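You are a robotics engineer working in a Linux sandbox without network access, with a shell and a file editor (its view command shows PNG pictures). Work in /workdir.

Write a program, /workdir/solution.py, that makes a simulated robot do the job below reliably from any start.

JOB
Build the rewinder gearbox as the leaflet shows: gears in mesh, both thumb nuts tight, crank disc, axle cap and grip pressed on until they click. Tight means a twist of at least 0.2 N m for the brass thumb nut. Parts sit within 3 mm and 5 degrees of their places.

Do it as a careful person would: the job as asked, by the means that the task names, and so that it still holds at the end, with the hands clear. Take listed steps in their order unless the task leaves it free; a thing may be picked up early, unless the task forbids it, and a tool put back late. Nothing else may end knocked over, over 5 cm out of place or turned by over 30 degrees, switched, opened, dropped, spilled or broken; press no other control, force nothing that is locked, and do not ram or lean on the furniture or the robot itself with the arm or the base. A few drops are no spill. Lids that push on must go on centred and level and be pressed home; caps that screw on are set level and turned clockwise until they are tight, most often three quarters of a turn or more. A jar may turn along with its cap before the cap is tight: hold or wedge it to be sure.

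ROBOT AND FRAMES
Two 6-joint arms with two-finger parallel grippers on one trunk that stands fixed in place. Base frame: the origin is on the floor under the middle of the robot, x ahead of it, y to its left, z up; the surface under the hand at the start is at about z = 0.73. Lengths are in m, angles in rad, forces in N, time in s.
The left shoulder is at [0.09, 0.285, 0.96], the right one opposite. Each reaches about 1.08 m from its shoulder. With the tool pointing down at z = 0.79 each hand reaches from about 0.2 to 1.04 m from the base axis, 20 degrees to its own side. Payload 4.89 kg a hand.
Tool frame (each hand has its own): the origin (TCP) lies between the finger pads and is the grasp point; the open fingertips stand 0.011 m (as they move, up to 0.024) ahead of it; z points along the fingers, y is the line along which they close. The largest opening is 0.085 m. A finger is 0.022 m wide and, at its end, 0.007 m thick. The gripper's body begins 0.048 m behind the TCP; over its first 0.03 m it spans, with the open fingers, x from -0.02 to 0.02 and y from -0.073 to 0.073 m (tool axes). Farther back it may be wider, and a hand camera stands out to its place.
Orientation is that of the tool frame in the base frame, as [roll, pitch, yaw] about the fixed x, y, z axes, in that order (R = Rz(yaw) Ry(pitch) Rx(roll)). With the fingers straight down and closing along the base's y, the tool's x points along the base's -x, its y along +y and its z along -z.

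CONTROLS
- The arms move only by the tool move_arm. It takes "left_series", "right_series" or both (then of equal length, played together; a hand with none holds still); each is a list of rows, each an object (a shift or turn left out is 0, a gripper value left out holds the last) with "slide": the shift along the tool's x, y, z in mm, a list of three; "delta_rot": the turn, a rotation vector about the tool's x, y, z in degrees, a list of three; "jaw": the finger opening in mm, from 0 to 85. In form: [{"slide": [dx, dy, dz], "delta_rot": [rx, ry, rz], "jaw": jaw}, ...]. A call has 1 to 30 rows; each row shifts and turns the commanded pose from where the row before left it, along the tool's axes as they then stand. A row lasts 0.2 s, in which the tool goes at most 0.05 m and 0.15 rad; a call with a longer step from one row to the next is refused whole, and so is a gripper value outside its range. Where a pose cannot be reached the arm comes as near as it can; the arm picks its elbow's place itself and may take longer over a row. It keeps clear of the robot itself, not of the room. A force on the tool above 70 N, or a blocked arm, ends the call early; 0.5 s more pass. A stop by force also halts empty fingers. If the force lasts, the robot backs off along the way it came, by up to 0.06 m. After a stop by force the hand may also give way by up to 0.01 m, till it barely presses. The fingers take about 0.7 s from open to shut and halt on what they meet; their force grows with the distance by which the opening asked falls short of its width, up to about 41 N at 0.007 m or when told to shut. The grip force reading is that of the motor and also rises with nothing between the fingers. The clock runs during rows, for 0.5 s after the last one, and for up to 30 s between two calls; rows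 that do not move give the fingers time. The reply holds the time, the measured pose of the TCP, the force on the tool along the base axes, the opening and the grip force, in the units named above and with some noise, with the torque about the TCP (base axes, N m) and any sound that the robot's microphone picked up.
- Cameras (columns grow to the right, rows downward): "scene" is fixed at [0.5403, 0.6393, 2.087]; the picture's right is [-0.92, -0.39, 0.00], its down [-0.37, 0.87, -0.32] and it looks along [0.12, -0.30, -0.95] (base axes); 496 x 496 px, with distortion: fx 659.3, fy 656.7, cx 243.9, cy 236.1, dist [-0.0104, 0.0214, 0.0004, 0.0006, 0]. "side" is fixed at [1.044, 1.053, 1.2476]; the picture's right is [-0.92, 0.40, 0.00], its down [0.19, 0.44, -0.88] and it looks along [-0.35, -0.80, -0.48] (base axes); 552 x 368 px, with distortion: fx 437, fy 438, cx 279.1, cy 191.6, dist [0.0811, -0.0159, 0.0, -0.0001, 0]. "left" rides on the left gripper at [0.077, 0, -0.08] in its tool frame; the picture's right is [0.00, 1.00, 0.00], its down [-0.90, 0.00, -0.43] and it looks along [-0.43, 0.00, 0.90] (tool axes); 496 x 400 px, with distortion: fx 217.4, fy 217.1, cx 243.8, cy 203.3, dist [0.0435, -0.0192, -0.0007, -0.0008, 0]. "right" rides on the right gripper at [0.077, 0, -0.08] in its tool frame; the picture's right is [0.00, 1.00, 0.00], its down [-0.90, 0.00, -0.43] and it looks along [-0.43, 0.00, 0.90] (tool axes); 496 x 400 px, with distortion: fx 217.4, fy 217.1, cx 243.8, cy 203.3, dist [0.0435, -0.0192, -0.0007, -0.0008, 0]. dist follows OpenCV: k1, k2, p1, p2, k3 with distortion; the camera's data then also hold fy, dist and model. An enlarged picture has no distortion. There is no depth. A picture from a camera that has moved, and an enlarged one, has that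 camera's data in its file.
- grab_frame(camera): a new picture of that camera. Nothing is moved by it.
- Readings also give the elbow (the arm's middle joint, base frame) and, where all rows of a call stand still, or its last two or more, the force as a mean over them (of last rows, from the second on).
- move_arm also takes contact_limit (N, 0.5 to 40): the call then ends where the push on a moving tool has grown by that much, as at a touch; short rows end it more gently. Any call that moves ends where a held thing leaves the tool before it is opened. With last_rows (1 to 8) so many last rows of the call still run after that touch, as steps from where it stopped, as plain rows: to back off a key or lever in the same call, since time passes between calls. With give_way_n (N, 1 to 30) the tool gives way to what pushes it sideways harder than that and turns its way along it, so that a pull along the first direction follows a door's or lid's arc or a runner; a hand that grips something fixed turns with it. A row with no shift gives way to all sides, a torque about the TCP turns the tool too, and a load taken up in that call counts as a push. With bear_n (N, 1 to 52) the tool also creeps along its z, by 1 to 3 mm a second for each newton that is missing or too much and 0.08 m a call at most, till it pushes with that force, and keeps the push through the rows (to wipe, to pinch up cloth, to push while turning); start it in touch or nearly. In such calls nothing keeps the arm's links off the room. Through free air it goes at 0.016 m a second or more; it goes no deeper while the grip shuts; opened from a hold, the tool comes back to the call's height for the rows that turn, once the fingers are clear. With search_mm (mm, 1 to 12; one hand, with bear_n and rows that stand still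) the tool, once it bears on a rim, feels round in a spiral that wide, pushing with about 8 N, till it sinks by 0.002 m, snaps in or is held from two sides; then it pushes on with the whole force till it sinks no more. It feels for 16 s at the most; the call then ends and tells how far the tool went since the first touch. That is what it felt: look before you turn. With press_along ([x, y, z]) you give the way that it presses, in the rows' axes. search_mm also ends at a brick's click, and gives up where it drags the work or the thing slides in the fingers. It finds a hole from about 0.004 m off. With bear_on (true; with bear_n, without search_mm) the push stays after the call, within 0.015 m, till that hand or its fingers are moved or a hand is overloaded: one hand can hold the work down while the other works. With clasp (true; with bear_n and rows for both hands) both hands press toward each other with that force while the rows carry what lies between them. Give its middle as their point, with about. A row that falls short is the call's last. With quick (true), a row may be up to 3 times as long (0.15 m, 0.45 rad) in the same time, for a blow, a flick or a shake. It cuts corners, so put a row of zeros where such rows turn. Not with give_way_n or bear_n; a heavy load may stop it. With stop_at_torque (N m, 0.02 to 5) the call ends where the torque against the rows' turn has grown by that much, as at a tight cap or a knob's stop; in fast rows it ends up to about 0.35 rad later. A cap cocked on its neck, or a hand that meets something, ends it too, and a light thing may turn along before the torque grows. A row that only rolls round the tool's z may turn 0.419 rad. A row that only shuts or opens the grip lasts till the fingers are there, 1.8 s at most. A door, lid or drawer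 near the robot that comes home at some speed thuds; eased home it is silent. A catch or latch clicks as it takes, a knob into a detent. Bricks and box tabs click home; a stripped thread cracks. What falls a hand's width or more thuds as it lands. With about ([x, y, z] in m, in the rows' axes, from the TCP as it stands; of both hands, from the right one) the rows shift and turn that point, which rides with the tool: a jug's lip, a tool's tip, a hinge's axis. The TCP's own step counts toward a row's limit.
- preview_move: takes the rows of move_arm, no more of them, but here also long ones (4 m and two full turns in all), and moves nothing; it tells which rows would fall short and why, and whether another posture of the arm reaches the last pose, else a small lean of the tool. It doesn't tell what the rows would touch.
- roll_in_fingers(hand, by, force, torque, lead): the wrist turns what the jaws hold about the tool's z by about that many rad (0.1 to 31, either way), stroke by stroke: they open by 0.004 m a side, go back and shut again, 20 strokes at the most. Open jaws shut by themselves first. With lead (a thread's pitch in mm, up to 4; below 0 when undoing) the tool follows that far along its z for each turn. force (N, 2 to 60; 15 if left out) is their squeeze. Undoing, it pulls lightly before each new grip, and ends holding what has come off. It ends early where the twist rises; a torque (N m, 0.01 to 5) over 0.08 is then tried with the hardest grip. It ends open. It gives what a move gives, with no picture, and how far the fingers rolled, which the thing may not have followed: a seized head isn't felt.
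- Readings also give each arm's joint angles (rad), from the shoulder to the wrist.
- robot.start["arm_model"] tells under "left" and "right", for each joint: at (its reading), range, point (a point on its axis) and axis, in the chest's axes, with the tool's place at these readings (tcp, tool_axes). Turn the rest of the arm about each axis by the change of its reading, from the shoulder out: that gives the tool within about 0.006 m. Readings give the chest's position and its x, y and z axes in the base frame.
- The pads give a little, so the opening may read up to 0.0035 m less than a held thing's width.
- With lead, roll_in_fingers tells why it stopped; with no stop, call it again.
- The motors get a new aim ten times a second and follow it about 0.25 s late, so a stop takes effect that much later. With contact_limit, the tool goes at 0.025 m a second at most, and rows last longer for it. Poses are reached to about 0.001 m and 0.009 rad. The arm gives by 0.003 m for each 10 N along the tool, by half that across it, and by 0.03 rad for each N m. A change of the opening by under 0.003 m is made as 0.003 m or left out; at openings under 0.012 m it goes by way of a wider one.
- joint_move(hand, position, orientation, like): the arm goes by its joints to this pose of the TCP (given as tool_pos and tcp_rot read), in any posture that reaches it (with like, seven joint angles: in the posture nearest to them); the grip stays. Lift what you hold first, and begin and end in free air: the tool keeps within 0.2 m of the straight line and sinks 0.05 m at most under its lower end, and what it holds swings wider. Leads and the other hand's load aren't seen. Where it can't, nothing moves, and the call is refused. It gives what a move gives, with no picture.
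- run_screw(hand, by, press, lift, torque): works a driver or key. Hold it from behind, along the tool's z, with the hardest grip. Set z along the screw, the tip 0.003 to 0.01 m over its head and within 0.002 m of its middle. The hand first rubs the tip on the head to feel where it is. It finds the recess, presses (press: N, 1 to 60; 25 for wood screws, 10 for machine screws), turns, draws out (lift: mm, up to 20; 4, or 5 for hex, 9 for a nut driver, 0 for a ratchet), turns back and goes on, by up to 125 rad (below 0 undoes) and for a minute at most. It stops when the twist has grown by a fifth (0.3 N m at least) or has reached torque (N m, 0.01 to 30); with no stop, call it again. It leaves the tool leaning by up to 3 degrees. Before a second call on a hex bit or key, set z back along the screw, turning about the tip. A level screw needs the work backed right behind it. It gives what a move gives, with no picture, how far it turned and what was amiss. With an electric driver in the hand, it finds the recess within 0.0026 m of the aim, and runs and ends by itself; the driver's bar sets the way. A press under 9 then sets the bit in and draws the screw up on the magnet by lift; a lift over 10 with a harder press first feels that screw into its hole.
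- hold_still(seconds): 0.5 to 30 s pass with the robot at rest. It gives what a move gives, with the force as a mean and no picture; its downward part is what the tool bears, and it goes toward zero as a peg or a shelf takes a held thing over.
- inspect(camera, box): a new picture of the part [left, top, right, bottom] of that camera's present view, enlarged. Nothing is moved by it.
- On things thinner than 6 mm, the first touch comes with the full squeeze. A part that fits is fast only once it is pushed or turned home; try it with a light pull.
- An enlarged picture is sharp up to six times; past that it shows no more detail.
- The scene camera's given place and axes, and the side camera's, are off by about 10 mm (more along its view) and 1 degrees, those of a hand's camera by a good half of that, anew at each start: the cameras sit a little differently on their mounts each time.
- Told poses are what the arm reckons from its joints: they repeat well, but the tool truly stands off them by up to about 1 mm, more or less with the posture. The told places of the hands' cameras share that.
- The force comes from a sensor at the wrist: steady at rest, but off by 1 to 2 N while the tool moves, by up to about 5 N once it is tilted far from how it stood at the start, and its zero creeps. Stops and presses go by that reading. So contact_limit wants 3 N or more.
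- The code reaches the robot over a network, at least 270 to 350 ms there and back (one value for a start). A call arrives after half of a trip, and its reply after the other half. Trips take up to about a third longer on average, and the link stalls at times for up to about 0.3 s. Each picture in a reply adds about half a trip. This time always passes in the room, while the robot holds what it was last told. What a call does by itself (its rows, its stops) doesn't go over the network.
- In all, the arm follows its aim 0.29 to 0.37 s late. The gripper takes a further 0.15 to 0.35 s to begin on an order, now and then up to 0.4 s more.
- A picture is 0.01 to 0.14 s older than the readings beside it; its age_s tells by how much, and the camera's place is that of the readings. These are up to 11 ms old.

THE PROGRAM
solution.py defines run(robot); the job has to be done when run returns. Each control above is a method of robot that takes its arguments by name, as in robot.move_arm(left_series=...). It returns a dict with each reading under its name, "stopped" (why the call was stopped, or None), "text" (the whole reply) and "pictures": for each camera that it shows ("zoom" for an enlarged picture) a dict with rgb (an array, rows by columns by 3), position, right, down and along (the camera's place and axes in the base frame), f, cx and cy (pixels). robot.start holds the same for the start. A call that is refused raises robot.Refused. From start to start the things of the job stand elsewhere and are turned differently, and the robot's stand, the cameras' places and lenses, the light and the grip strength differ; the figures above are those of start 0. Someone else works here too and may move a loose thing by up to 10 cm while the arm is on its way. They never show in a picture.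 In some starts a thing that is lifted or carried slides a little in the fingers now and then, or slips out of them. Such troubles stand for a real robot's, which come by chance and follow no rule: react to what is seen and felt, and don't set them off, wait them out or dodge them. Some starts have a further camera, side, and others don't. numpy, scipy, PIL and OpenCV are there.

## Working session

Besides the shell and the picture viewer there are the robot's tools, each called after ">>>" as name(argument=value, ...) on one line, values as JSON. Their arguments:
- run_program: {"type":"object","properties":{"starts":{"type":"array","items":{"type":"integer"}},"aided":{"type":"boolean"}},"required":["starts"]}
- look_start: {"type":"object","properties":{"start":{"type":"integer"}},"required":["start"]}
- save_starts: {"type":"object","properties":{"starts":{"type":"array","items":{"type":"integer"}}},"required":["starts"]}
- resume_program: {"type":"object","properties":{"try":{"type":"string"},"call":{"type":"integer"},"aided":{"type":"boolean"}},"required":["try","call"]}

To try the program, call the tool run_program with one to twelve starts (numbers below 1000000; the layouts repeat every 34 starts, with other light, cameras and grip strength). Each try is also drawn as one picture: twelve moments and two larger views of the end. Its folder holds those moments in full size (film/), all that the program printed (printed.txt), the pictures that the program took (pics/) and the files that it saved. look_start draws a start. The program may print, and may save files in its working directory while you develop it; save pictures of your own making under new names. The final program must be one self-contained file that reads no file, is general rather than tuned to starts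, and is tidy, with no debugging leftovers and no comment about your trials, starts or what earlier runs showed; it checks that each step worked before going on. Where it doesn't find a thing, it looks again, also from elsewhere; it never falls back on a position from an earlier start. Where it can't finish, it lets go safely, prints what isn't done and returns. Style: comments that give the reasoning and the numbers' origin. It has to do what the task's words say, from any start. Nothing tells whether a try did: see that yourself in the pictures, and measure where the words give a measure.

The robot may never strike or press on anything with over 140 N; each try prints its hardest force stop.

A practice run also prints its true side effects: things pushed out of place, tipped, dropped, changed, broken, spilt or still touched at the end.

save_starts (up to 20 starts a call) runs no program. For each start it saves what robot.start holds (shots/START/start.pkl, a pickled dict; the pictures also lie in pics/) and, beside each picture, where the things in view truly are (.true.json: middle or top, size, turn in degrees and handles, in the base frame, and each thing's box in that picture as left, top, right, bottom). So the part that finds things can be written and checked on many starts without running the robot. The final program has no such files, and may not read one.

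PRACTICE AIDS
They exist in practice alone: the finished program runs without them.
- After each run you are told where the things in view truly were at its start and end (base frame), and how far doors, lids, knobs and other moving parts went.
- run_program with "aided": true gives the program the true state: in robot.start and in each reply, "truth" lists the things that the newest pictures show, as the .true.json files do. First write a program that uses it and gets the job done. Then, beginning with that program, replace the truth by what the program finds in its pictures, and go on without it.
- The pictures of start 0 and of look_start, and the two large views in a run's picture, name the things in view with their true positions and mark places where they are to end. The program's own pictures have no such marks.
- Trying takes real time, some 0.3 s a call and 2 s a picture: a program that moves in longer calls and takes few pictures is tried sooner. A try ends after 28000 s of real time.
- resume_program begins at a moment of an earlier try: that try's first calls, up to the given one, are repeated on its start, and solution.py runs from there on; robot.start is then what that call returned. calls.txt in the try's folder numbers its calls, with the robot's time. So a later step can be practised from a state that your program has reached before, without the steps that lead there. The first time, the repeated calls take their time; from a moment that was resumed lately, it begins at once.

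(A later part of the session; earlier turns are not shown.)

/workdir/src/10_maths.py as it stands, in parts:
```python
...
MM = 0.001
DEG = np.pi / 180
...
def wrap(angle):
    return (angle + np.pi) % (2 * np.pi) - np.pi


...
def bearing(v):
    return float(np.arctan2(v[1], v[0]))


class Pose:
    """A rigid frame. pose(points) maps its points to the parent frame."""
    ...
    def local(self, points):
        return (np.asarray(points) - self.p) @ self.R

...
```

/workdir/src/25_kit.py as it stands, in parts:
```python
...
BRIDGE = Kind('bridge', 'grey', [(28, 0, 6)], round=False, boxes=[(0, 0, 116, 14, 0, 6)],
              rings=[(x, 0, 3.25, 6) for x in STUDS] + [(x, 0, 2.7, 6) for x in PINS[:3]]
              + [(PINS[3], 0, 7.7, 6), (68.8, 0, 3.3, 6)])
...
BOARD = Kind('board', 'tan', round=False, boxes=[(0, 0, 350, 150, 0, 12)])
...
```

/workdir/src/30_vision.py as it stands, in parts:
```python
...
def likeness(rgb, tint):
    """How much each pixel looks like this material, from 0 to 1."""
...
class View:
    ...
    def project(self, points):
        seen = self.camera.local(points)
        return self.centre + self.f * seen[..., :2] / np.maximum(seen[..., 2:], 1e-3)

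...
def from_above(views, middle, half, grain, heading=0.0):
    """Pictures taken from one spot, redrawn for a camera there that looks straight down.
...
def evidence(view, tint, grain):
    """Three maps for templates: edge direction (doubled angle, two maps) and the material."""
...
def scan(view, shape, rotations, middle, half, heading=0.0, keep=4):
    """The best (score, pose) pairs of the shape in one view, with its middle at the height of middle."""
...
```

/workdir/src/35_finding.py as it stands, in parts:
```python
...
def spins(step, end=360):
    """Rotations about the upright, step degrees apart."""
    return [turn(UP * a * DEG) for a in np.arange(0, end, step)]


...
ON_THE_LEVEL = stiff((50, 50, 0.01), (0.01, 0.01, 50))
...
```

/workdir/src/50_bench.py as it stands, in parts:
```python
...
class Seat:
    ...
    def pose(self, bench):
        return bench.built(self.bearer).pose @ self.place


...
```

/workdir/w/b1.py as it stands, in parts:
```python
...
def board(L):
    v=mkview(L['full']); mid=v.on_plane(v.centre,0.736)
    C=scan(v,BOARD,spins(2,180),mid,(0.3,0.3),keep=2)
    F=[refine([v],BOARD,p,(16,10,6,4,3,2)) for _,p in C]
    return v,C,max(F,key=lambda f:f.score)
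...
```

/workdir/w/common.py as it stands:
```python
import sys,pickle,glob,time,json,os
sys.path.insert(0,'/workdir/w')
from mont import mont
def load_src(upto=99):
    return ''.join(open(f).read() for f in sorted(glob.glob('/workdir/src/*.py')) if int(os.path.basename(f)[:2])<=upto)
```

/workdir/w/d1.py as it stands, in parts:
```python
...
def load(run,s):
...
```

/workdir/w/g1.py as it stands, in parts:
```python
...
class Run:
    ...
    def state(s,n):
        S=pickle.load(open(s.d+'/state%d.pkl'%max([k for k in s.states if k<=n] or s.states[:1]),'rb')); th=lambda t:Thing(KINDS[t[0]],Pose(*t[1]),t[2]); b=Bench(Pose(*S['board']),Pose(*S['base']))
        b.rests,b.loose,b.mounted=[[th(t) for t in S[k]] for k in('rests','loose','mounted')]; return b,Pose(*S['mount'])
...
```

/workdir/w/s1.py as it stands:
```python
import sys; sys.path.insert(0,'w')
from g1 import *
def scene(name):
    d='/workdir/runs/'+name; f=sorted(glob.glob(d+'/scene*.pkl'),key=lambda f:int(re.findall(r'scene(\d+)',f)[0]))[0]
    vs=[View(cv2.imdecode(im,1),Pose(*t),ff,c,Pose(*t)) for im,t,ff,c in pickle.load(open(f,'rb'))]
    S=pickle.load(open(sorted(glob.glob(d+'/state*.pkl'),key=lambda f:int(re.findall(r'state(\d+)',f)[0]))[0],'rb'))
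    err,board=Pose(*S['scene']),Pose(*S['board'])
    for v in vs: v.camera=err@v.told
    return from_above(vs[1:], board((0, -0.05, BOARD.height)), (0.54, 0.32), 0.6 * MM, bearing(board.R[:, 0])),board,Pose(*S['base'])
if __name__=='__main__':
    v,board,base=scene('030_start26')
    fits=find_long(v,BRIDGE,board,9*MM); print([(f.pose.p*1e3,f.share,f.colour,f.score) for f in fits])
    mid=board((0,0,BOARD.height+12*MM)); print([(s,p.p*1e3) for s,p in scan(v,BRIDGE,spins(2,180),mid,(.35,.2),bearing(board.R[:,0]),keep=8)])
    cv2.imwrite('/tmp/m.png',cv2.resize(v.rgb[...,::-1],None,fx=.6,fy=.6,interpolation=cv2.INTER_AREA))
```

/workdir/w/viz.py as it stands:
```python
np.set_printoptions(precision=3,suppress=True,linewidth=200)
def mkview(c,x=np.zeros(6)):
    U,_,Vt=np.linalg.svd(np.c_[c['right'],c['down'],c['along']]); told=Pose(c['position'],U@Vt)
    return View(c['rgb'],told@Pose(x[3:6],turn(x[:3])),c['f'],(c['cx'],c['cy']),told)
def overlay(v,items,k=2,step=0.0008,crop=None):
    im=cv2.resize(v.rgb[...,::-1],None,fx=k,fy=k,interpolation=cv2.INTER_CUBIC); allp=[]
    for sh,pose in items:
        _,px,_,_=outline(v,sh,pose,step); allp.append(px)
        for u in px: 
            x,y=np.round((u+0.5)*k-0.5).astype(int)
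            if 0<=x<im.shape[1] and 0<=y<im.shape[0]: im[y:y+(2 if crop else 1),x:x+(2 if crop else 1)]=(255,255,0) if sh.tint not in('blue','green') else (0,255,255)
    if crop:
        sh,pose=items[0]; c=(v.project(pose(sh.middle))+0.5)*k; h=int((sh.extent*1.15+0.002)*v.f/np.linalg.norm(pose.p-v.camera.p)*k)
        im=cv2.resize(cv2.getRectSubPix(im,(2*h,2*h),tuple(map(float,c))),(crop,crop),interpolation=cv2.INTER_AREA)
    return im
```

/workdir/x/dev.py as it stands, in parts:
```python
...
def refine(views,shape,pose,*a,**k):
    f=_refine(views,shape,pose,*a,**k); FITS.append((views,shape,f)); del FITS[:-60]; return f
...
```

```bash
cd /workdir && cat src/50_bench.py
```

```text
# ---------------------------------------------------------------------------
# The bench: where everything is, and how much room that leaves the hand
# ---------------------------------------------------------------------------

class Thing:
    """A part at a pose. It is sure once it has been seen from close by."""

    def __init__(self, kind, pose, sure=True):
        self.kind, self.pose, self.sure = kind, pose, sure
        self.views = []           # the close views in which it was seen

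    @property
    def middle(self):
        return self.pose(self.kind.middle)

    @property
    def margin(self):
        """The room to leave: close views are good to 0.5 mm, the scene camera's to about 6 mm."""
        return (1.2 if self.sure else 12 if self.kind is LEAFLET else 6) * MM

    @property
    def tilt(self):
        return angle_between(self.pose.axis, UP)


class Bench:
    def __init__(self, board, base):
        self.board, self.base = Thing(BOARD, board), Thing(BASE, base)
        self.rests = []
        self.loose = []
        self.mounted = []

    @property
    def table(self):
        return self.board.pose.p[2]

    @property
    def top(self):
        return self.table + BOARD.height

    def things(self):
        leaflet = Thing(LEAFLET, self.board.pose @ LEAFLET_FOOT, sure=False)
        return [self.board, leaflet, self.base, *self.rests, *self.mounted, *self.loose]

    def near(self, point, distance):
        return [t for t in self.things() if t.kind.distance(t.pose.local(point)) < distance]

    def holds(self, points):
        """Whether all these points lie over the board."""
        return (np.abs(self.board.pose.local(points)[..., :2]) < BOARD.boxes[0, 2:4]).all()

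    def without(self, things):
        other = copy.copy(self)
        other.loose = [t for t in self.loose if t not in things]
        return other

    def built(self, kind):
        return next(t for t in [self.base, *self.mounted] if t.kind is kind)

    def gearbox(self):
        """The base with all that is mounted on it, as one shape. A gear's teeth may stand any way, so it is bulk."""
        drums, boxes, rings, bulk = [], [], [], []
        for thing in [self.base] + [t for t in self.mounted if t.sure]:
            kind, at = thing.kind, self.base.pose.inverse() @ thing.pose

            def placed(rows, heights):
                rows = rows.copy()
                rows[:, :2] = at(rows[:, :3] * (1, 1, 0))[:, :2]
                rows[:, -heights:] += at.p[2]
                return list(rows / MM)

            bulk += placed(kind.solids[0 if kind.teeth else len(kind.drums):], 2)
            if not kind.teeth:
                drums += placed(kind.drums, 2)
                boxes += placed(kind.boxes, 2)
                rings += placed(kind.rings, 1)
        return Shape(BASE.tint, drums, boxes, rings, bulk=bulk)

    def base_is_at(self, pose):
        for thing in self.mounted:
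            thing.pose = pose @ self.base.pose.inverse() @ thing.pose
        self.base.pose = pose

    def gaps(self, centres, radii=0.0, skip=(), floor=True, enough=20 * MM):
        """The room that each ball has beyond the things' margins, up to enough."""
        radii = np.broadcast_to(radii, centres.shape[:-1])
        gaps = np.full(radii.shape, enough)
        if floor:
            gaps = np.minimum(gaps, centres[..., 2] - radii - self.table - self.board.margin)
        for thing in self.things():
            if thing in skip or (thing is self.board and not floor):
                continue
            local = thing.pose.local(centres)
            reach = (radii + enough + thing.margin)[..., None]
            near = ((local > thing.kind.low - reach) & (local < thing.kind.high + reach)).all(axis=-1)
            if near.any():
                gaps[near] = np.minimum(gaps[near], thing.kind.distance(local[near]) - radii[near] - thing.margin)
        return gaps

    def room(self, tool, opening, **how):
        return self.gaps(*arm_balls(tool, opening), **how).min()

    def free_spots(self, skip=()):
        """Places on the board, the best first: roomy, near the base, and in reach from straight above."""
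        x, y = np.meshgrid(np.arange(-310, 311, 20), np.arange(-115, 86, 20))
        spots = self.board.pose(np.c_[x.ravel() * MM, y.ravel() * MM, np.full(x.size, BOARD.height)])
        out = np.linalg.norm((spots - SHOULDER)[:, :2], axis=1)
        spots = spots[(out > 0.42) & (out < 0.86)]
        room = self.gaps(spots + UP * 8 * MM, skip=skip, floor=False, enough=70 * MM)
        worth = room - 0.05 * np.linalg.norm(spots - self.base.middle, axis=1)
        return spots[np.argsort(-worth)]


# ---------------------------------------------------------------------------
# Planning: how to take a part, and where to set it down
# ---------------------------------------------------------------------------

BACK_OFF = 40 * MM                    # the last stretch to a part runs along the fingers
LEANS = (-56 * DEG, 36 * DEG)         # beyond these the hand's body, or its camera, meets the table


def backed(tool, distance):
    return tool.shifted(-distance * tool.axis)


def within_reach(tool):
    """The pose, drawn toward the shoulder as far as the arm needs."""
    for _ in range(3):
        tool = tool.shifted(max(Posture(tool).stretch - STRETCH + MM, 0) * level(bearing(SHOULDER - tool.p)))
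    return tool


def leaning(heading, lean):
    """Tool axes, turned about the closing line; a positive lean lowers the hand's camera."""
    return pointing(heading) @ turn(-EY * lean)


def finger_ends(opening, width):
    """Points on the fingers' ends at this opening, as far ahead as they get on closing to width."""
    gap, tip = opening / 2, fingertip(width)
    ends = [(x * MM, side * (gap + y * MM), tip) for x in (-11, -5, 0, 5, 11) for y in (0, 7) for side in (-1, 1)]
    ends += [(x * MM, side * (gap + y * MM), tip - 8 * MM) for x in (-11, 11) for y in (0, 7) for side in (-1, 1)]
    backs = [(x * MM, side * (gap + 13.5 * MM), tip - 5 * MM) for x in (-8, 8) for side in (-1, 1)]
    return np.array(ends + backs)


class Grasp:
    """A tool pose on a part. lean is the tool's lean for setting the part down again."""

    def __init__(self, tool, width, opening, lean, cost):
        self.tool, self.width, self.opening, self.lean, self.cost = tool, width, opening, lean, cost
        self.held = None          # the part's pose in the tool's frame as the pads shut on it
        self.shut = None          # the opening that was read then


def centred(kind, held):
    """A part's pose in the tool's frame once the pads have shut on it: midway between them, and flat to them."""
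    if abs(held.axis[1]) < 0.3:
        held = held.turned(swing(held.axis, held.axis * (1, 0, 1)), held(kind.middle))
    return held.shifted(-EY * held(kind.middle)[1])


def grasp_turns(bench, thing, straight):
    """(tool axes, width between the pads, heights of the hold) for all ways to take a part from above."""
    kind, axis = thing.kind, thing.pose.axis
    if kind.tint == 'grey':
        first = thing.pose.R[:, 1]
    else:
        first = unit(np.cross(axis, bench.board.pose.R[:, 0] if abs(axis[2]) > 0.99 else UP))
    ways = [(turn(axis * spin * DEG) @ first, -axis, hold[0], hold[1:])
            for spin in range(0, 360, 180 if kind.tint == 'grey' else 15) for hold in kind.holds]
    if not straight and abs(axis[2]) < 0.4 and kind.height > kind.radius:
        # A tube that lies along the board's edge leaves room for a finger only at its ends.
        ways += [(side * level(bearing(axis) + skew), -UP,
                  kind.height * np.cos(skew) + 2 * kind.radius * abs(np.sin(skew)),
                  kind.height / 2 + np.array([-3, 3]) * MM * np.cos(skew) ** 2)
                 for side in (-1, 1) for skew in np.arange(-42, 43, 7) * DEG]
    leans = [0] if straight else np.arange(-180, 180, 7.5) * DEG
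    for (closing, along, width, band), lean in itertools.product(ways, leans):
        z = along * np.cos(lean) + np.cross(closing, along) * np.sin(lean)
        if z[2] <= -np.cos(LEANS[0]) and abs(closing[2]) < 0.55:
            yield np.c_[np.cross(closing, z), closing, z], width, band


def landing(thing, axis):
    """For a part whose axis lies so in the tool: (tool lean, longest fall, cost) to set it down.

    The hand can turn a part by about 90 degrees between taking it and setting it down. So
    one that lies is stood up in one go, and one that is upside down is first laid on its side.
    """
    if abs(axis[1]) > 0.7:
        return 0.0, 5 * MM, 70
    if thing.kind.reversible and axis[2] > 0:
        axis = -axis
    wanted = np.arctan2(-axis[0], -axis[2])
    lean = np.clip(wanted, *LEANS)
    if abs(wanted - lean) <= thing.kind.steadiness + 2 * DEG:
        return lean, MM + thing.kind.steadiness / DEG * MM / 4, abs(wanted - lean) / (4 * DEG)
    wanted -= np.sign(wanted) * np.pi / 2
    lean = np.clip(wanted, *LEANS)
    return lean, 6 * MM, (30 if thing.tilt > 110 * DEG else 60) + abs(wanted - lean) / DEG


def grasps(bench, thing, straight, play):
    """Grasps that the fingertips have room for when they stand play wider than the part, the best first.

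    A straight grasp is along the part's axis.
    """
    kind = thing.kind
    aside, depth = (a.ravel() * MM for a in np.meshgrid([0] if straight else np.arange(-9, 10, 1.5),
                                                        np.arange(-12, 14, 0.5 if straight else 1)))
    found = []
    for R, width, band in grasp_turns(bench, thing, straight):
        anchor, tip = thing.pose(UP * band.mean()), fingertip(width)
        places = np.c_[aside, 0 * aside, tip - depth]        # of the anchor, in the tool's frame
        tool = Pose(anchor - R @ (0, 0, tip), R)
        if not (Posture(tool).possible(0.003) and Posture(backed(tool, BACK_OFF)).possible(0.003)):
            continue
        # The hold is the length of the line of touch that lies well within the pads (22 mm wide).
        touch = places[:, None] + (thing.pose(np.outer(np.linspace(*band, 9), UP)) - anchor) @ R
        inside = np.minimum(11 * MM - np.abs(touch[..., 0]), tip - touch[..., 2])
        hold = ramp(inside, 0, 4 * MM).mean(axis=1) * np.ptp(band)
        lean, longest, cost = (0.0, np.inf, 0.0) if straight else landing(thing, thing.pose.axis @ R)
        opening = min(width + play, OPEN)
        ends = finger_ends(opening, width)
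        up = leaning(0, lean)[2]
        fall = ((thing.pose(kind.corners) - anchor) @ R @ up).min() + places @ up - (ends @ up).min() + MM
        fall = np.maximum(fall, 0) * (not straight)
        costs = cost + (fall - 0.8 * np.minimum(hold, 14 * MM) + 0.15 * np.abs(aside) + 0.03 * depth) / MM
        # A part that is to be seated keeps 3 mm of its foot free of the fingers.
        footed = (depth + 3 * MM <= band.mean()) | (not straight or kind.tint == 'grey')
        able = np.nonzero((hold > 2.2 * MM) & (fall <= longest) & footed)[0]
        if kind.teeth:
            # The pads must shut on this stretch, and not on a wider one below it.
            shut = anchor + (finger_ends(width + 3 * MM, width) - places[able, None]) @ R.T
            able = able[kind.distance(thing.pose.local(shut)).min(axis=1) > 0.7 * MM]
        able = able[bench.gaps(anchor + (ends - places[able, None]) @ R.T, enough=0.0).min(axis=1) >= 0]
        if len(able):
            k = able[costs[able].argmin()]
            tool = Pose(anchor - R @ places[k], R)
            effort = (angle_between(tool.axis, -UP) + abs(lean)) / (12 * DEG) + 0.3 * Posture(tool).roll ** 2
            found.append(Grasp(tool, width, opening, lean, costs[k] + effort))
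    return sorted(found, key=lambda grasp: grasp.cost)


def approach_room(bench, thing, grasp):
    """The room beside other things on the way in, or less than 0 where the hand would touch anything."""
    stations = [backed(grasp.tool, d * MM) for d in (0, 8, 16, 28, 40)]
    if bench.room(grasp.tool, grasp.width, skip=[thing]) < -0.2 * MM:
        return -1
    if any(bench.room(tool, grasp.opening) < -0.2 * MM for tool in stations):
        return -1
    return min(bench.room(tool, grasp.opening, skip=[thing], floor=False) for tool in stations[:3])


def plan_grasp(bench, thing, straight, onward, whim):
    """The best grasp, or None. onward(grasp) is the cost of what follows it, or None if that can't be done.

    whim() adds a little chance, so that a grasp that has failed is not simply repeated.
    """
    for play in (12 * MM, 5 * MM):
        good = []
        for grasp in grasps(bench, thing, straight, play):
            if len(good) >= 12 or (good and grasp.cost > good[0][1].cost + 12):
                break
            room = approach_room(bench, thing, grasp)
            further = onward(grasp) if room >= 0 else None
            if further is not None:
                good.append((grasp.cost + further + 0.6 * max(8 - room / MM, 0) + whim(), grasp))
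        if good:
            return min(good, key=lambda g: g[0])[1]
    return None


def can_stand_up(bench, kind, pose, skip):
    """Whether the hand could come in leaning from the top end of a part that lay so."""
    for side in (1, -1) if kind.reversible else (1,):
        tool = backed(Pose(pose(kind.middle), leaning(bearing(-side * pose.axis), LEANS[1])), 32 * MM)
        if Posture(tool).possible(0.02) and bench.room(tool, 40 * MM, skip=skip, floor=False) > 8 * MM:
            return True
    return False


def plan_set_down(bench, kind, held, width, lean, skip=()):
    """A tool pose at which the held part, or else a fingertip, just meets a free place on the board."""
    opening = min(width + 12 * MM, OPEN)
    for spot in bench.free_spots(skip)[:80:2]:
        outward = Posture(Pose(spot, DOWNWARD)).azimuth
        for turned in np.array([90, -90, 60, -60, 120, -120, 30, -30, 0, 150, -150]) * DEG:
            R = leaning(outward + (turned if abs(lean) > 10 * DEG else turned - np.pi / 2), lean)
            lowest = min((held(kind.corners) @ R[2]).min(), (finger_ends(opening, width) @ R[2]).min() - MM)
            tool = Pose(spot - R @ held(kind.middle) * (1, 1, 0) - UP * lowest, R)
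            stations = [tool, backed(tool, BACK_OFF), tool.shifted(UP * BACK_OFF)]
            part = (tool @ held)(kind.skin)
            if (all(Posture(s).possible(0.01) for s in stations) and bench.room(tool, opening, skip=skip) > -MM
                    and bench.holds(part) and bench.gaps(part, skip=skip, floor=False).min() > 4 * MM
                    and all(bench.room(s, opening, skip=skip, floor=False) > 8 * MM for s in stations)
                    and (abs(R[2] @ held.axis) > 0.7 or can_stand_up(bench, kind, tool @ held, skip))):
                return tool
    return None


class Seat:
    """Where a part belongs: at x along its bearer, on a pin. All heights are in mm over the bearer's foot.

    foot: of the part when it is home. tip: of the highest pin that it passes over.
    mouth: where the close fit begins. stop: where it stays till it is screwed or pressed home.
    """

    def __init__(self, kind, x, foot, tip, mouth=None, stop=None, bearer=BASE):
        self.kind, self.bearer = kind, bearer
        self.place = Pose(np.array([x, 0, foot]) * MM)
        self.rise, entry, self.rest = ((z - foot) * MM for z in (tip, mouth or tip, stop or foot))
        # Below this height over its seat the part has found the fit. A touch reads about 1 mm high.
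        self.entered = max(entry - 3 * MM, (entry + self.rest) / 2 + MM)

    def pose(self, bench):
        return bench.built(self.bearer).pose @ self.place


def plan_seating(bench, seat, held, width):
    """(cost, the part's pose in its seat, the height at which to let go) for the best turn of the hand."""
    pose, opening, options = seat.pose(bench), min(width + 8 * MM, OPEN), []
    held = Pose(held.p, swing(held.axis, -UP) @ held.R)
    start = bearing(bench.base.pose.R[:, 1]) - bearing((pose.R @ held.R.T)[:, 1])
    for spin in start + np.arange(0, 360, 15) * DEG if seat.kind.round else [0.0]:
        turned = pose.turned(turn(UP * spin), pose.p)
        tool = turned @ held.inverse()
        if not all(Posture(tool.shifted(UP * z)).possible(0.004) for z in (0, seat.rise + 25 * MM)):
            continue
        # The camera sees most of the base when the fingers close across it.
        across = abs(tool.R[:, 1] @ bench.base.pose.R[:, 1])
        options.append((8 * (1 - across) + 0.3 * Posture(tool).roll ** 2, turned, tool))
    found = None
    for cost, turned, tool in sorted(options, key=lambda o: o[0]):
        # Where the fingers have no room to go all the way, the part is let go once it is 12 mm on its pin.
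        for lift in np.arange(0, max(seat.rise - 12 * MM, MM), 2 * MM):
            if found and cost + 0.3 * lift / MM >= found[0]:
                break
            if all(bench.room(tool.shifted(UP * lift), w) >= 0 for w in (width, opening)):
                found = (cost + 0.3 * lift / MM, turned, lift)
    return found


def in_reach(base, spare):
    """Whether the hand can stand upright over both studs, as high as it does with a pillar."""
    tools = [Pose(base((x * MM, 0, 0.15)), DOWNWARD) for x in STUDS]
    return all(Posture(tool).stretch < STRETCH - spare for tool in tools)


def plan_shift(bench, grasp, farthest):
    """(cost, new pose) of the smallest shift and turn of the base that bring it in reach and meet nothing."""
    base, options = bench.base.pose, []
    toward = bearing(SHOULDER - base.p)
    for length, way, spin in itertools.product(np.arange(5 * MM, farthest + MM, 5 * MM), np.arange(-75, 76, 15),
                                               np.arange(-24, 25, 4)):
        shift = length * level(toward + way * DEG)
        if in_reach(base.turned(turn(UP * spin * DEG), base.p).shifted(shift), 9 * MM):
            options.append((length / MM + 1.2 * abs(spin), shift, spin * DEG))
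    skip = [bench.base, *bench.mounted]
    for cost, shift, spin in sorted(options, key=lambda o: o[0]):
        poses = [base.turned(turn(UP * spin * s), base.p).shifted(shift * s) for s in (1, 0.7, 0.35)]
        tools = [pose @ base.inverse() @ grasp.tool for pose in poses]
        if (bench.holds(poses[0](BASE.corners))
                and all(bench.gaps(pose(BASE.skin), skip=skip, floor=False).min() > 5 * MM for pose in poses)
                and all(Posture(tool).possible(0.004) and bench.room(tool, OPEN, skip=skip, floor=False) > 3 * MM
                        for tool in tools)):
            return cost, poses[0]
    return None
```

```bash
cd /workdir && cat w/g1.py | head -40; ls runs | tail -30; ls runs/030_start26; python3 w/s1.py
```

```text
from common import *
import re
exec(load_src(90)); exec(open('w/viz.py').read())
KINDS={k.name:k for k in (BASE,BRIDGE,RED,YELLOW,GREEN,BLUE,SHORT,MEDIUM,TALL,PILLAR,NUT,DISC,CAP,GRIP,BOARD,LEAFLET,RESTS)}
np.set_printoptions(precision=2,suppress=True,linewidth=200)
class Run:
    def __init__(s,name):
        s.d='/workdir/runs/'+name; calls=[l.split() for l in open(s.d+'/calls.txt') if l[0].isdigit()]
        ins=[int(c[0]) for c in calls if c[-1]=='inspect']; pics=sorted(glob.glob(s.d+'/pics/*_zoom.json'),key=lambda f:int(os.path.basename(f).split('_')[0]))
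        s.pic=dict(zip(ins[::-1],pics[::-1])); s.states=sorted(int(re.findall(r'state(\d+)',f)[0]) for f in glob.glob(s.d+'/state*.pkl'))
        s.log=open(s.d+'/log.txt').read().split('\n')
    def state(s,n):
        S=pickle.load(open(s.d+'/state%d.pkl'%max([k for k in s.states if k<=n] or s.states[:1]),'rb')); th=lambda t:Thing(KINDS[t[0]],Pose(*t[1]),t[2]); b=Bench(Pose(*S['board']),Pose(*S['base']))
        b.rests,b.loose,b.mounted=[[th(t) for t in S[k]] for k in('rests','loose','mounted')]; return b,Pose(*S['mount'])
    def view(s,n,mount,opening=40):
        j=json.load(open(s.pic[n])); j['rgb']=cv2.imread(s.pic[n][:-4]+'png')[...,::-1].copy(); v=view_of(j); v.camera=v.told@mount; v.screens=[(hand_shape(opening),tool_of(v))]; v.age=j['age_s']; return v
if __name__=='__main__':
    r=Run('025_start28'); b,m=r.state(623); print(len(r.pic)); ims=[]
    for n in (623,624,625):
        v=r.view(n,m,37); print(b.base.pose.local(v.camera.p)*1e3,b.base.pose.R.T@v.camera.axis,v.f,v.centre,v.age); ims.append(overlay(v,[(b.gearbox(),b.base.pose)],1))
    mont(ims,3,1,'/tmp/m.png')
025_start25
025_start28
025_start4
026_start0
026_start1
026_start11
026_start16
026_start2
026_start20
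026_start24
026_start3
026_start5
026_start6
026_start8
026_start9
027_start2
028_start6
029_start24
030_start10
030_start12
030_start18
030_start19
030_start2
030_start21
030_start22
030_start23
030_start26
030_start27
030_start4
030_start7
calls.txt
film
film.png
log.txt
ov
pics
printed.txt
scene169.pkl
scene19.pkl
scene281.pkl
scene328.pkl
scene427.pkl
scene597.pkl
solution.py
state151.pkl
state196.pkl
state219.pkl
state459.pkl
state46.pkl
state483.pkl
state507.pkl
state531.pkl
state555.pkl
state578.pkl
state667.pkl
state713.pkl
state782.pkl
state818.pkl
state853.pkl
[(array([888.48, 299.94, 751.47]), np.float64(0.3812497412913453), 0.4849780201911926, np.float64(32.41574696917389))]
[(np.float64(715.7716565263001), array([887.75, 299.88, 751.47])), (np.float64(694.907530966398), array([870.76, 283.23, 751.47])), (np.float64(683.7123750559103), array([849.14, 262.05, 751.47])), (np.float64(579.4172177867626), array([787.37, 201.51, 751.47])), (np.float64(574.9990705561685), array([764.21, 178.81, 751.47])), (np.float64(525.1269802747433), array([976.08, 416.72, 751.47])), (np.float64(494.5033525067258), array([782.31, 608.27, 751.47])), (np.float64(491.1013870574678), array([910.54, 285.89, 751.47]))]
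```

```bash
cd /workdir && cat > w/s2.py <<'EOF'
import sys; sys.path.insert(0,'w')
from s1 import *
import time
def truth(name):
    d='/workdir/runs/'+name
    for f in sorted(glob.glob(d+'/state*.pkl'),key=lambda f:int(re.findall(r'state(\d+)',f)[0])):
        S=pickle.load(open(f,'rb'))
        for t in S['loose']:
            if t[0]=='bridge' and t[2]: return Pose(*t[1])
for d in sorted(glob.glob('runs/02[6]_*')+glob.glob('runs/030_*')):
    name=os.path.basename(d)
    try: v,board,base=scene(name)
    except Exception as e: print(name,e); continue
    T=truth(name)
    mid=board((0,0,BOARD.height+12*MM)); t=time.time()
    c=scan(v,BRIDGE,spins(2,180),mid,(.35,.2),bearing(board.R[:,0]),keep=30)
    k=[i for i,(s,p) in enumerate(c) if T and np.linalg.norm((p.p-T.p)[:2])<0.015]
    print(name,'true local',T and board.local(T.p)*1e3,'base',board.local(base.p)*1e3,'rank',k[:1],[round(c[i][0]) for i in k[:1]],'top',round(c[0][0]),board.local(c[0][1].p)*1e3,'%.1fs'%(time.time()-t))
EOF
python3 w/s2.py
```

```text
026_start0 true local [ 16.05 -94.23  21.38] base [ 0.79 20.81 12.  ] rank [0] [838] top 838 [ 15.14 -94.06  20.99] 1.5s
026_start1 true local [ 15.83 -94.42  21.55] base [ 0.69 20.43 12.  ] rank [0] [832] top 832 [ 15.14 -94.06  21.  ] 1.5s
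026_start11 true local [ 16.12 -94.31  21.41] base [-14.13  21.72  12.  ] rank [0] [977] top 977 [ 15.14 -94.06  20.99] 1.5s
026_start16 true local [ 15.71 -94.11  21.87] base [ -8.52 -28.5   12.  ] rank [0] [811] top 811 [ 15.14 -94.06  21.  ] 1.5s
026_start2 true local [  6.81 -95.12  21.57] base [-4.94 50.83 12.  ] rank [0] [864] top 864 [  8.65 -94.06  21.  ] 1.6s
026_start20 true local [ 15.21 -92.95  22.05] base [-23.1  53.4  12. ] rank [0] [946] top 946 [ 15.14 -94.06  21.  ] 1.6s
026_start24 true local [ 16.77 -94.27  21.8 ] base [ 1.84 20.63 12.  ] rank [0] [1021] top 1021 [ 17.3  -94.06  21.  ] 1.6s
026_start3 true local [ 15.13 -94.8   21.35] base [ 0.34 20.12 12.  ] rank [0] [807] top 807 [ 15.14 -96.22  21.  ] 1.6s
026_start5 true local [ 10.42 -94.91  21.61] base [-4.61 19.88 12.  ] rank [0] [940] top 940 [ 10.81 -96.22  21.  ] 1.5s
026_start6 true local [ 15.27 -94.72  21.76] base [ 0.28 20.29 12.  ] rank [0] [844] top 844 [ 15.14 -96.22  21.  ] 1.5s
026_start8 true local [ 16.28 -93.93  21.65] base [ 1.11 20.53 12.  ] rank [0] [833] top 833 [ 15.14 -94.06  21.  ] 1.5s
026_start9 true local [ 13.59 -94.78  21.67] base [-21.38  55.2   12.  ] rank [0] [928] top 928 [ 15.14 -96.22  21.  ] 1.6s
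030_start10 true local [ 15.41 -94.95  21.18] base [15.23 -7.88 12.  ] rank [0] [840] top 840 [ 15.14 -96.22  20.99] 1.6s
030_start12 true local [ 16.   -94.42  21.47] base [-16.95  -2.54  12.  ] rank [0] [906] top 906 [ 17.3  -94.06  21.  ] 1.6s
030_start18 true local [ 16.2  -94.09  21.48] base [ 1.24 20.86 12.  ] rank [0] [810] top 810 [ 15.14 -96.22  21.  ] 1.7s
030_start19 true local [ 12.46 -94.87  21.64] base [-2.68 19.74 12.  ] rank [0] [827] top 827 [ 10.81 -96.22  21.  ] 1.6s
030_start2 true local [  7.05 -94.88  21.59] base [-4.97 50.81 12.  ] rank [0] [868] top 868 [  8.65 -94.06  21.  ] 1.7s
030_start21 true local [ 14.71 -94.12  22.39] base [-0.97 20.5  12.  ] rank [0] [832] top 832 [ 12.97 -94.06  20.99] 1.6s
030_start22 true local [ 19.14 -93.86  21.73] base [ 3.61 21.17 12.  ] rank [0] [999] top 999 [ 19.46 -94.06  21.  ] 1.6s
030_start23 true local [ 18.09 -94.92  22.8 ] base [-7.87 58.13 12.  ] rank [0] [858] top 858 [ 17.3  -96.22  21.  ] 1.6s
030_start26 true local None base [-0.35 20.56 12.  ] rank [] [] top 716 [-86.49 156.76  21.01] 1.6s
030_start27 true local [ 17.49 -94.85  16.19] base [ 2.49 22.48 12.  ] rank [0] [1036] top 1036 [ 19.46 -91.89  21.  ] 1.7s
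030_start4 true local [ 15.86 -94.54  21.04] base [ 0.53 20.49 12.  ] rank [0] [832] top 832 [ 15.14 -94.06  21.  ] 1.6s
030_start7 true local [ 16.32 -93.89  21.52] base [ 1.28 20.87 12.  ] rank [0] [838] top 838 [ 15.14 -94.06  21.  ] 1.6s
```

```bash
cd /workdir && cat > w/s3.py <<'EOF'
import sys; sys.path.insert(0,'w')
from s1 import *
v,board,base=scene('030_start26')
mid=board((0,0,BOARD.height+12*MM))
c=scan(v,BRIDGE,spins(2,180),mid,(.35,.2),bearing(board.R[:,0]),keep=30)
for s,p in c: print(round(s),board.local(p.p)*1e3,wrap(bearing(p.R[:,0])-bearing(board.R[:,0]))/DEG)
P=board@Pose((0.015,-0.0945,0.021))
f=refine([v],BRIDGE,P,(6,4,2.5,1.5,1),ON_THE_LEVEL); print(f.share,f.score,f.colour,board.local(f.pose.p)*1e3)
grain = np.clip(np.sqrt(BRIDGE.extent * MM) / 5, 0.7 * MM, 4 * MM)
flat=from_above([v],mid,np.add((.35,.2),1.3*BRIDGE.extent),grain,bearing(board.R[:,0])); m=evidence(flat,'grey',grain)
im=np.vstack([flat.rgb[...,::-1],np.clip(128+m*np.array([128,128,80]),0,255).astype(np.uint8),np.repeat((likeness(flat.rgb,'grey')*255).astype(np.uint8)[...,None],3,2)])
cv2.imwrite('/tmp/m.png',im); print(im.shape)
u=np.round(v.project(P((0.03,0.008,0.006)))).astype(int); print(v.rgb[u[1],u[0]])
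EOF
python3 w/s3.py
```

```text
716 [-86.49 156.76  21.01] 179.57880254888448
695 [-62.7  156.76  21.01] 179.57880254888448
684 [-32.43 156.76  21.01] 179.57880254888448
579 [ 54.06 156.76  21.01] 179.57880254888448
575 [ 86.49 156.76  21.01] 179.57880254888448
525 [-231.36  135.14   21.  ] 179.57880254888448
495 [-227.03 -137.3    20.99] 179.57880254888448
491 [-92.98 182.71  21.01] 179.57880254888448
441 [ 15.14 -63.79  21.  ] 179.57880254888448
438 [-77.84 182.71  21.01] 179.57880254888448
400 [-121.08  182.71   21.01] 179.57880254888448
391 [-144.87 -137.3    20.99] 179.57880254888448
380 [ 181.63 -141.63   21.  ] 179.57880254888448
349 [ 207.57 -141.63   21.  ] 179.57880254888448
345 [  58.38 -139.46   20.99] 179.57880254888448
339 [190.28 156.76  21.01] 179.57880254888448
336 [ 235.68 -141.63   21.  ] 179.57880254888448
305 [ 118.92 -141.63   21.  ] 179.57880254888448
302 [ 103.79 -139.46   21.  ] 179.57880254888448
292 [-21.62 182.71  21.01] 179.57880254888448
289 [  84.33 -139.46   21.  ] 179.57880254888448
288 [341.63 -37.84  21.  ] -90.42119745111552
287 [  19.46 -139.46   20.99] 179.57880254888448
283 [  19.46 -124.33   20.99] 179.57880254888448
281 [ 4.32 70.27 21.  ] 179.57880254888448
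275 [-77.84 193.52  21.01] 179.57880254888448
263 [  6.49 193.52  21.01] 179.57880254888448
262 [-21.62 193.52  21.01] 179.57880254888448
261 [341.63 -24.87  21.  ] -90.42119745111552
261 [ 2.16 -7.57 21.  ] 179.57880254888448
0.6850293276827036 337.74052585910357 0.47285109758377075 [ 14.72 -94.93  21.  ]
(978, 465, 3)
[103 115 129]
```

View /tmp/m.png

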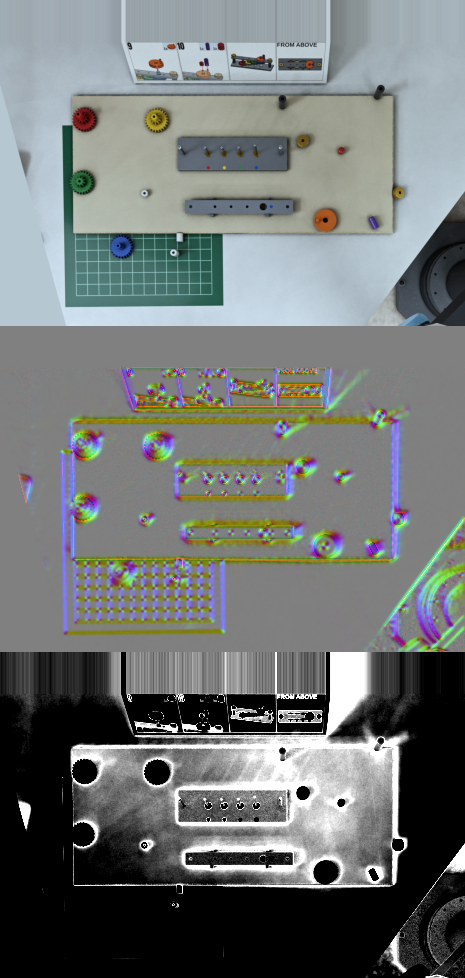

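```bash
cd /workdir && cat > w/s4.py <<'EOF'
import sys; sys.path.insert(0,'w')
from s1 import *
def col(v,P):
    u=np.round(v.project(P)).astype(int); return np.median(v.rgb[u[:,1],u[:,0]],axis=0)
ims=[]
for d in sorted(glob.glob('runs/02[6]_*')+glob.glob('runs/030_*')):
    name=os.path.basename(d)
    v,board,base=scene(name)
    g=np.array([(x,y,0.012) for x in np.linspace(-.33,.33,30) for y in np.linspace(-.13,.13,12)])
    b=col(v,board(g)); s=col(v,base(np.array([(x,y,0.008) for x in np.linspace(-.11,.11,30) for y in np.linspace(-.03,.03,8)])))
    r=Run(name); hv=None
    print(name,b,b/b[1],s,s/s[1],'ratio',(s/b)/(s/b)[1])
    ims.append(cv2.resize(v.rgb,(450,267),interpolation=cv2.INTER_AREA))
cv2.imwrite('/tmp/m.png',np.vstack([np.hstack(ims[i:i+4]) for i in range(0,24,4)])[...,::-1])
EOF
python3 w/s4.py
```

```text
026_start0 [192. 182. 155.] [1.05 1.   0.85] [106. 108. 107.] [0.98 1.   0.99] ratio [0.93 1.   1.16]
026_start1 [174.5 169.  140. ] [1.03 1.   0.83] [96.  98.  93.5] [0.98 1.   0.95] ratio [0.95 1.   1.15]
026_start11 [186. 178. 151.] [1.04 1.   0.85] [105. 103. 102.] [1.02 1.   0.99] ratio [0.98 1.   1.17]
026_start16 [178. 170. 150.] [1.05 1.   0.88] [108. 109. 115.] [0.99 1.   1.06] ratio [0.95 1.   1.2 ]
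026_start2 [193.  180.  151.5] [1.07 1.   0.84] [116. 114. 114.] [1.02 1.   1.  ] ratio [0.95 1.   1.19]
026_start20 [144. 132. 106.] [1.09 1.   0.8 ] [89. 88. 87.] [1.01 1.   0.99] ratio [0.93 1.   1.23]
026_start24 [172. 161. 137.] [1.07 1.   0.85] [ 97. 100. 104.] [0.97 1.   1.04] ratio [0.91 1.   1.22]
026_start3 [171. 151. 125.] [1.13 1.   0.83] [101.   94.5  92.5] [1.07 1.   0.98] ratio [0.94 1.   1.18]
026_start5 [179. 162. 135.] [1.1  1.   0.83] [106. 102. 102.] [1.04 1.   1.  ] ratio [0.94 1.   1.2 ]
026_start6 [155.5 148.  125. ] [1.05 1.   0.84] [88. 92. 94.] [0.96 1.   1.02] ratio [0.91 1.   1.21]
026_start8 [173. 162. 132.] [1.07 1.   0.81] [100.   99.   95.5] [1.01 1.   0.96] ratio [0.95 1.   1.18]
026_start9 [183. 169. 137.] [1.08 1.   0.81] [117. 116. 111.] [1.01 1.   0.96] ratio [0.93 1.   1.18]
030_start10 [183. 173. 140.] [1.06 1.   0.81] [110.5 110.  105. ] [1.   1.   0.95] ratio [0.95 1.   1.18]
030_start12 [183.5 173.  146. ] [1.06 1.   0.84] [107.  107.  106.5] [1. 1. 1.] ratio [0.94 1.   1.18]
030_start18 [160. 151. 129.] [1.06 1.   0.85] [91. 94. 98.] [0.97 1.   1.04] ratio [0.91 1.   1.22]
030_start19 [182. 164. 134.] [1.11 1.   0.82] [98. 95. 92.] [1.03 1.   0.97] ratio [0.93 1.   1.19]
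030_start2 [193.  180.  151.5] [1.07 1.   0.84] [116.  114.5 114. ] [1.01 1.   1.  ] ratio [0.94 1.   1.18]
030_start21 [164. 152. 125.] [1.08 1.   0.82] [90. 87. 83.] [1.03 1.   0.95] ratio [0.96 1.   1.16]
030_start22 [175. 166. 137.] [1.05 1.   0.83] [98. 99. 98.] [0.99 1.   0.99] ratio [0.94 1.   1.2 ]
030_start23 [196.  176.  144.5] [1.11 1.   0.82] [121. 114. 111.] [1.06 1.   0.97] ratio [0.95 1.   1.19]
030_start26 [160. 162. 148.] [0.99 1.   0.91] [ 86.  94. 104.] [0.91 1.   1.11] ratio [0.93 1.   1.21]
030_start27 [183. 174. 147.] [1.05 1.   0.84] [101. 103. 104.] [0.98 1.   1.01] ratio [0.93 1.   1.2 ]
030_start4 [168. 156. 130.] [1.08 1.   0.83] [96. 97. 94.] [0.99 1.   0.97] ratio [0.92 1.   1.16]
030_start7 [173.5 159.  131. ] [1.09 1.   0.82] [96. 93. 92.] [1.03 1.   0.99] ratio [0.95 1.   1.2 ]
```

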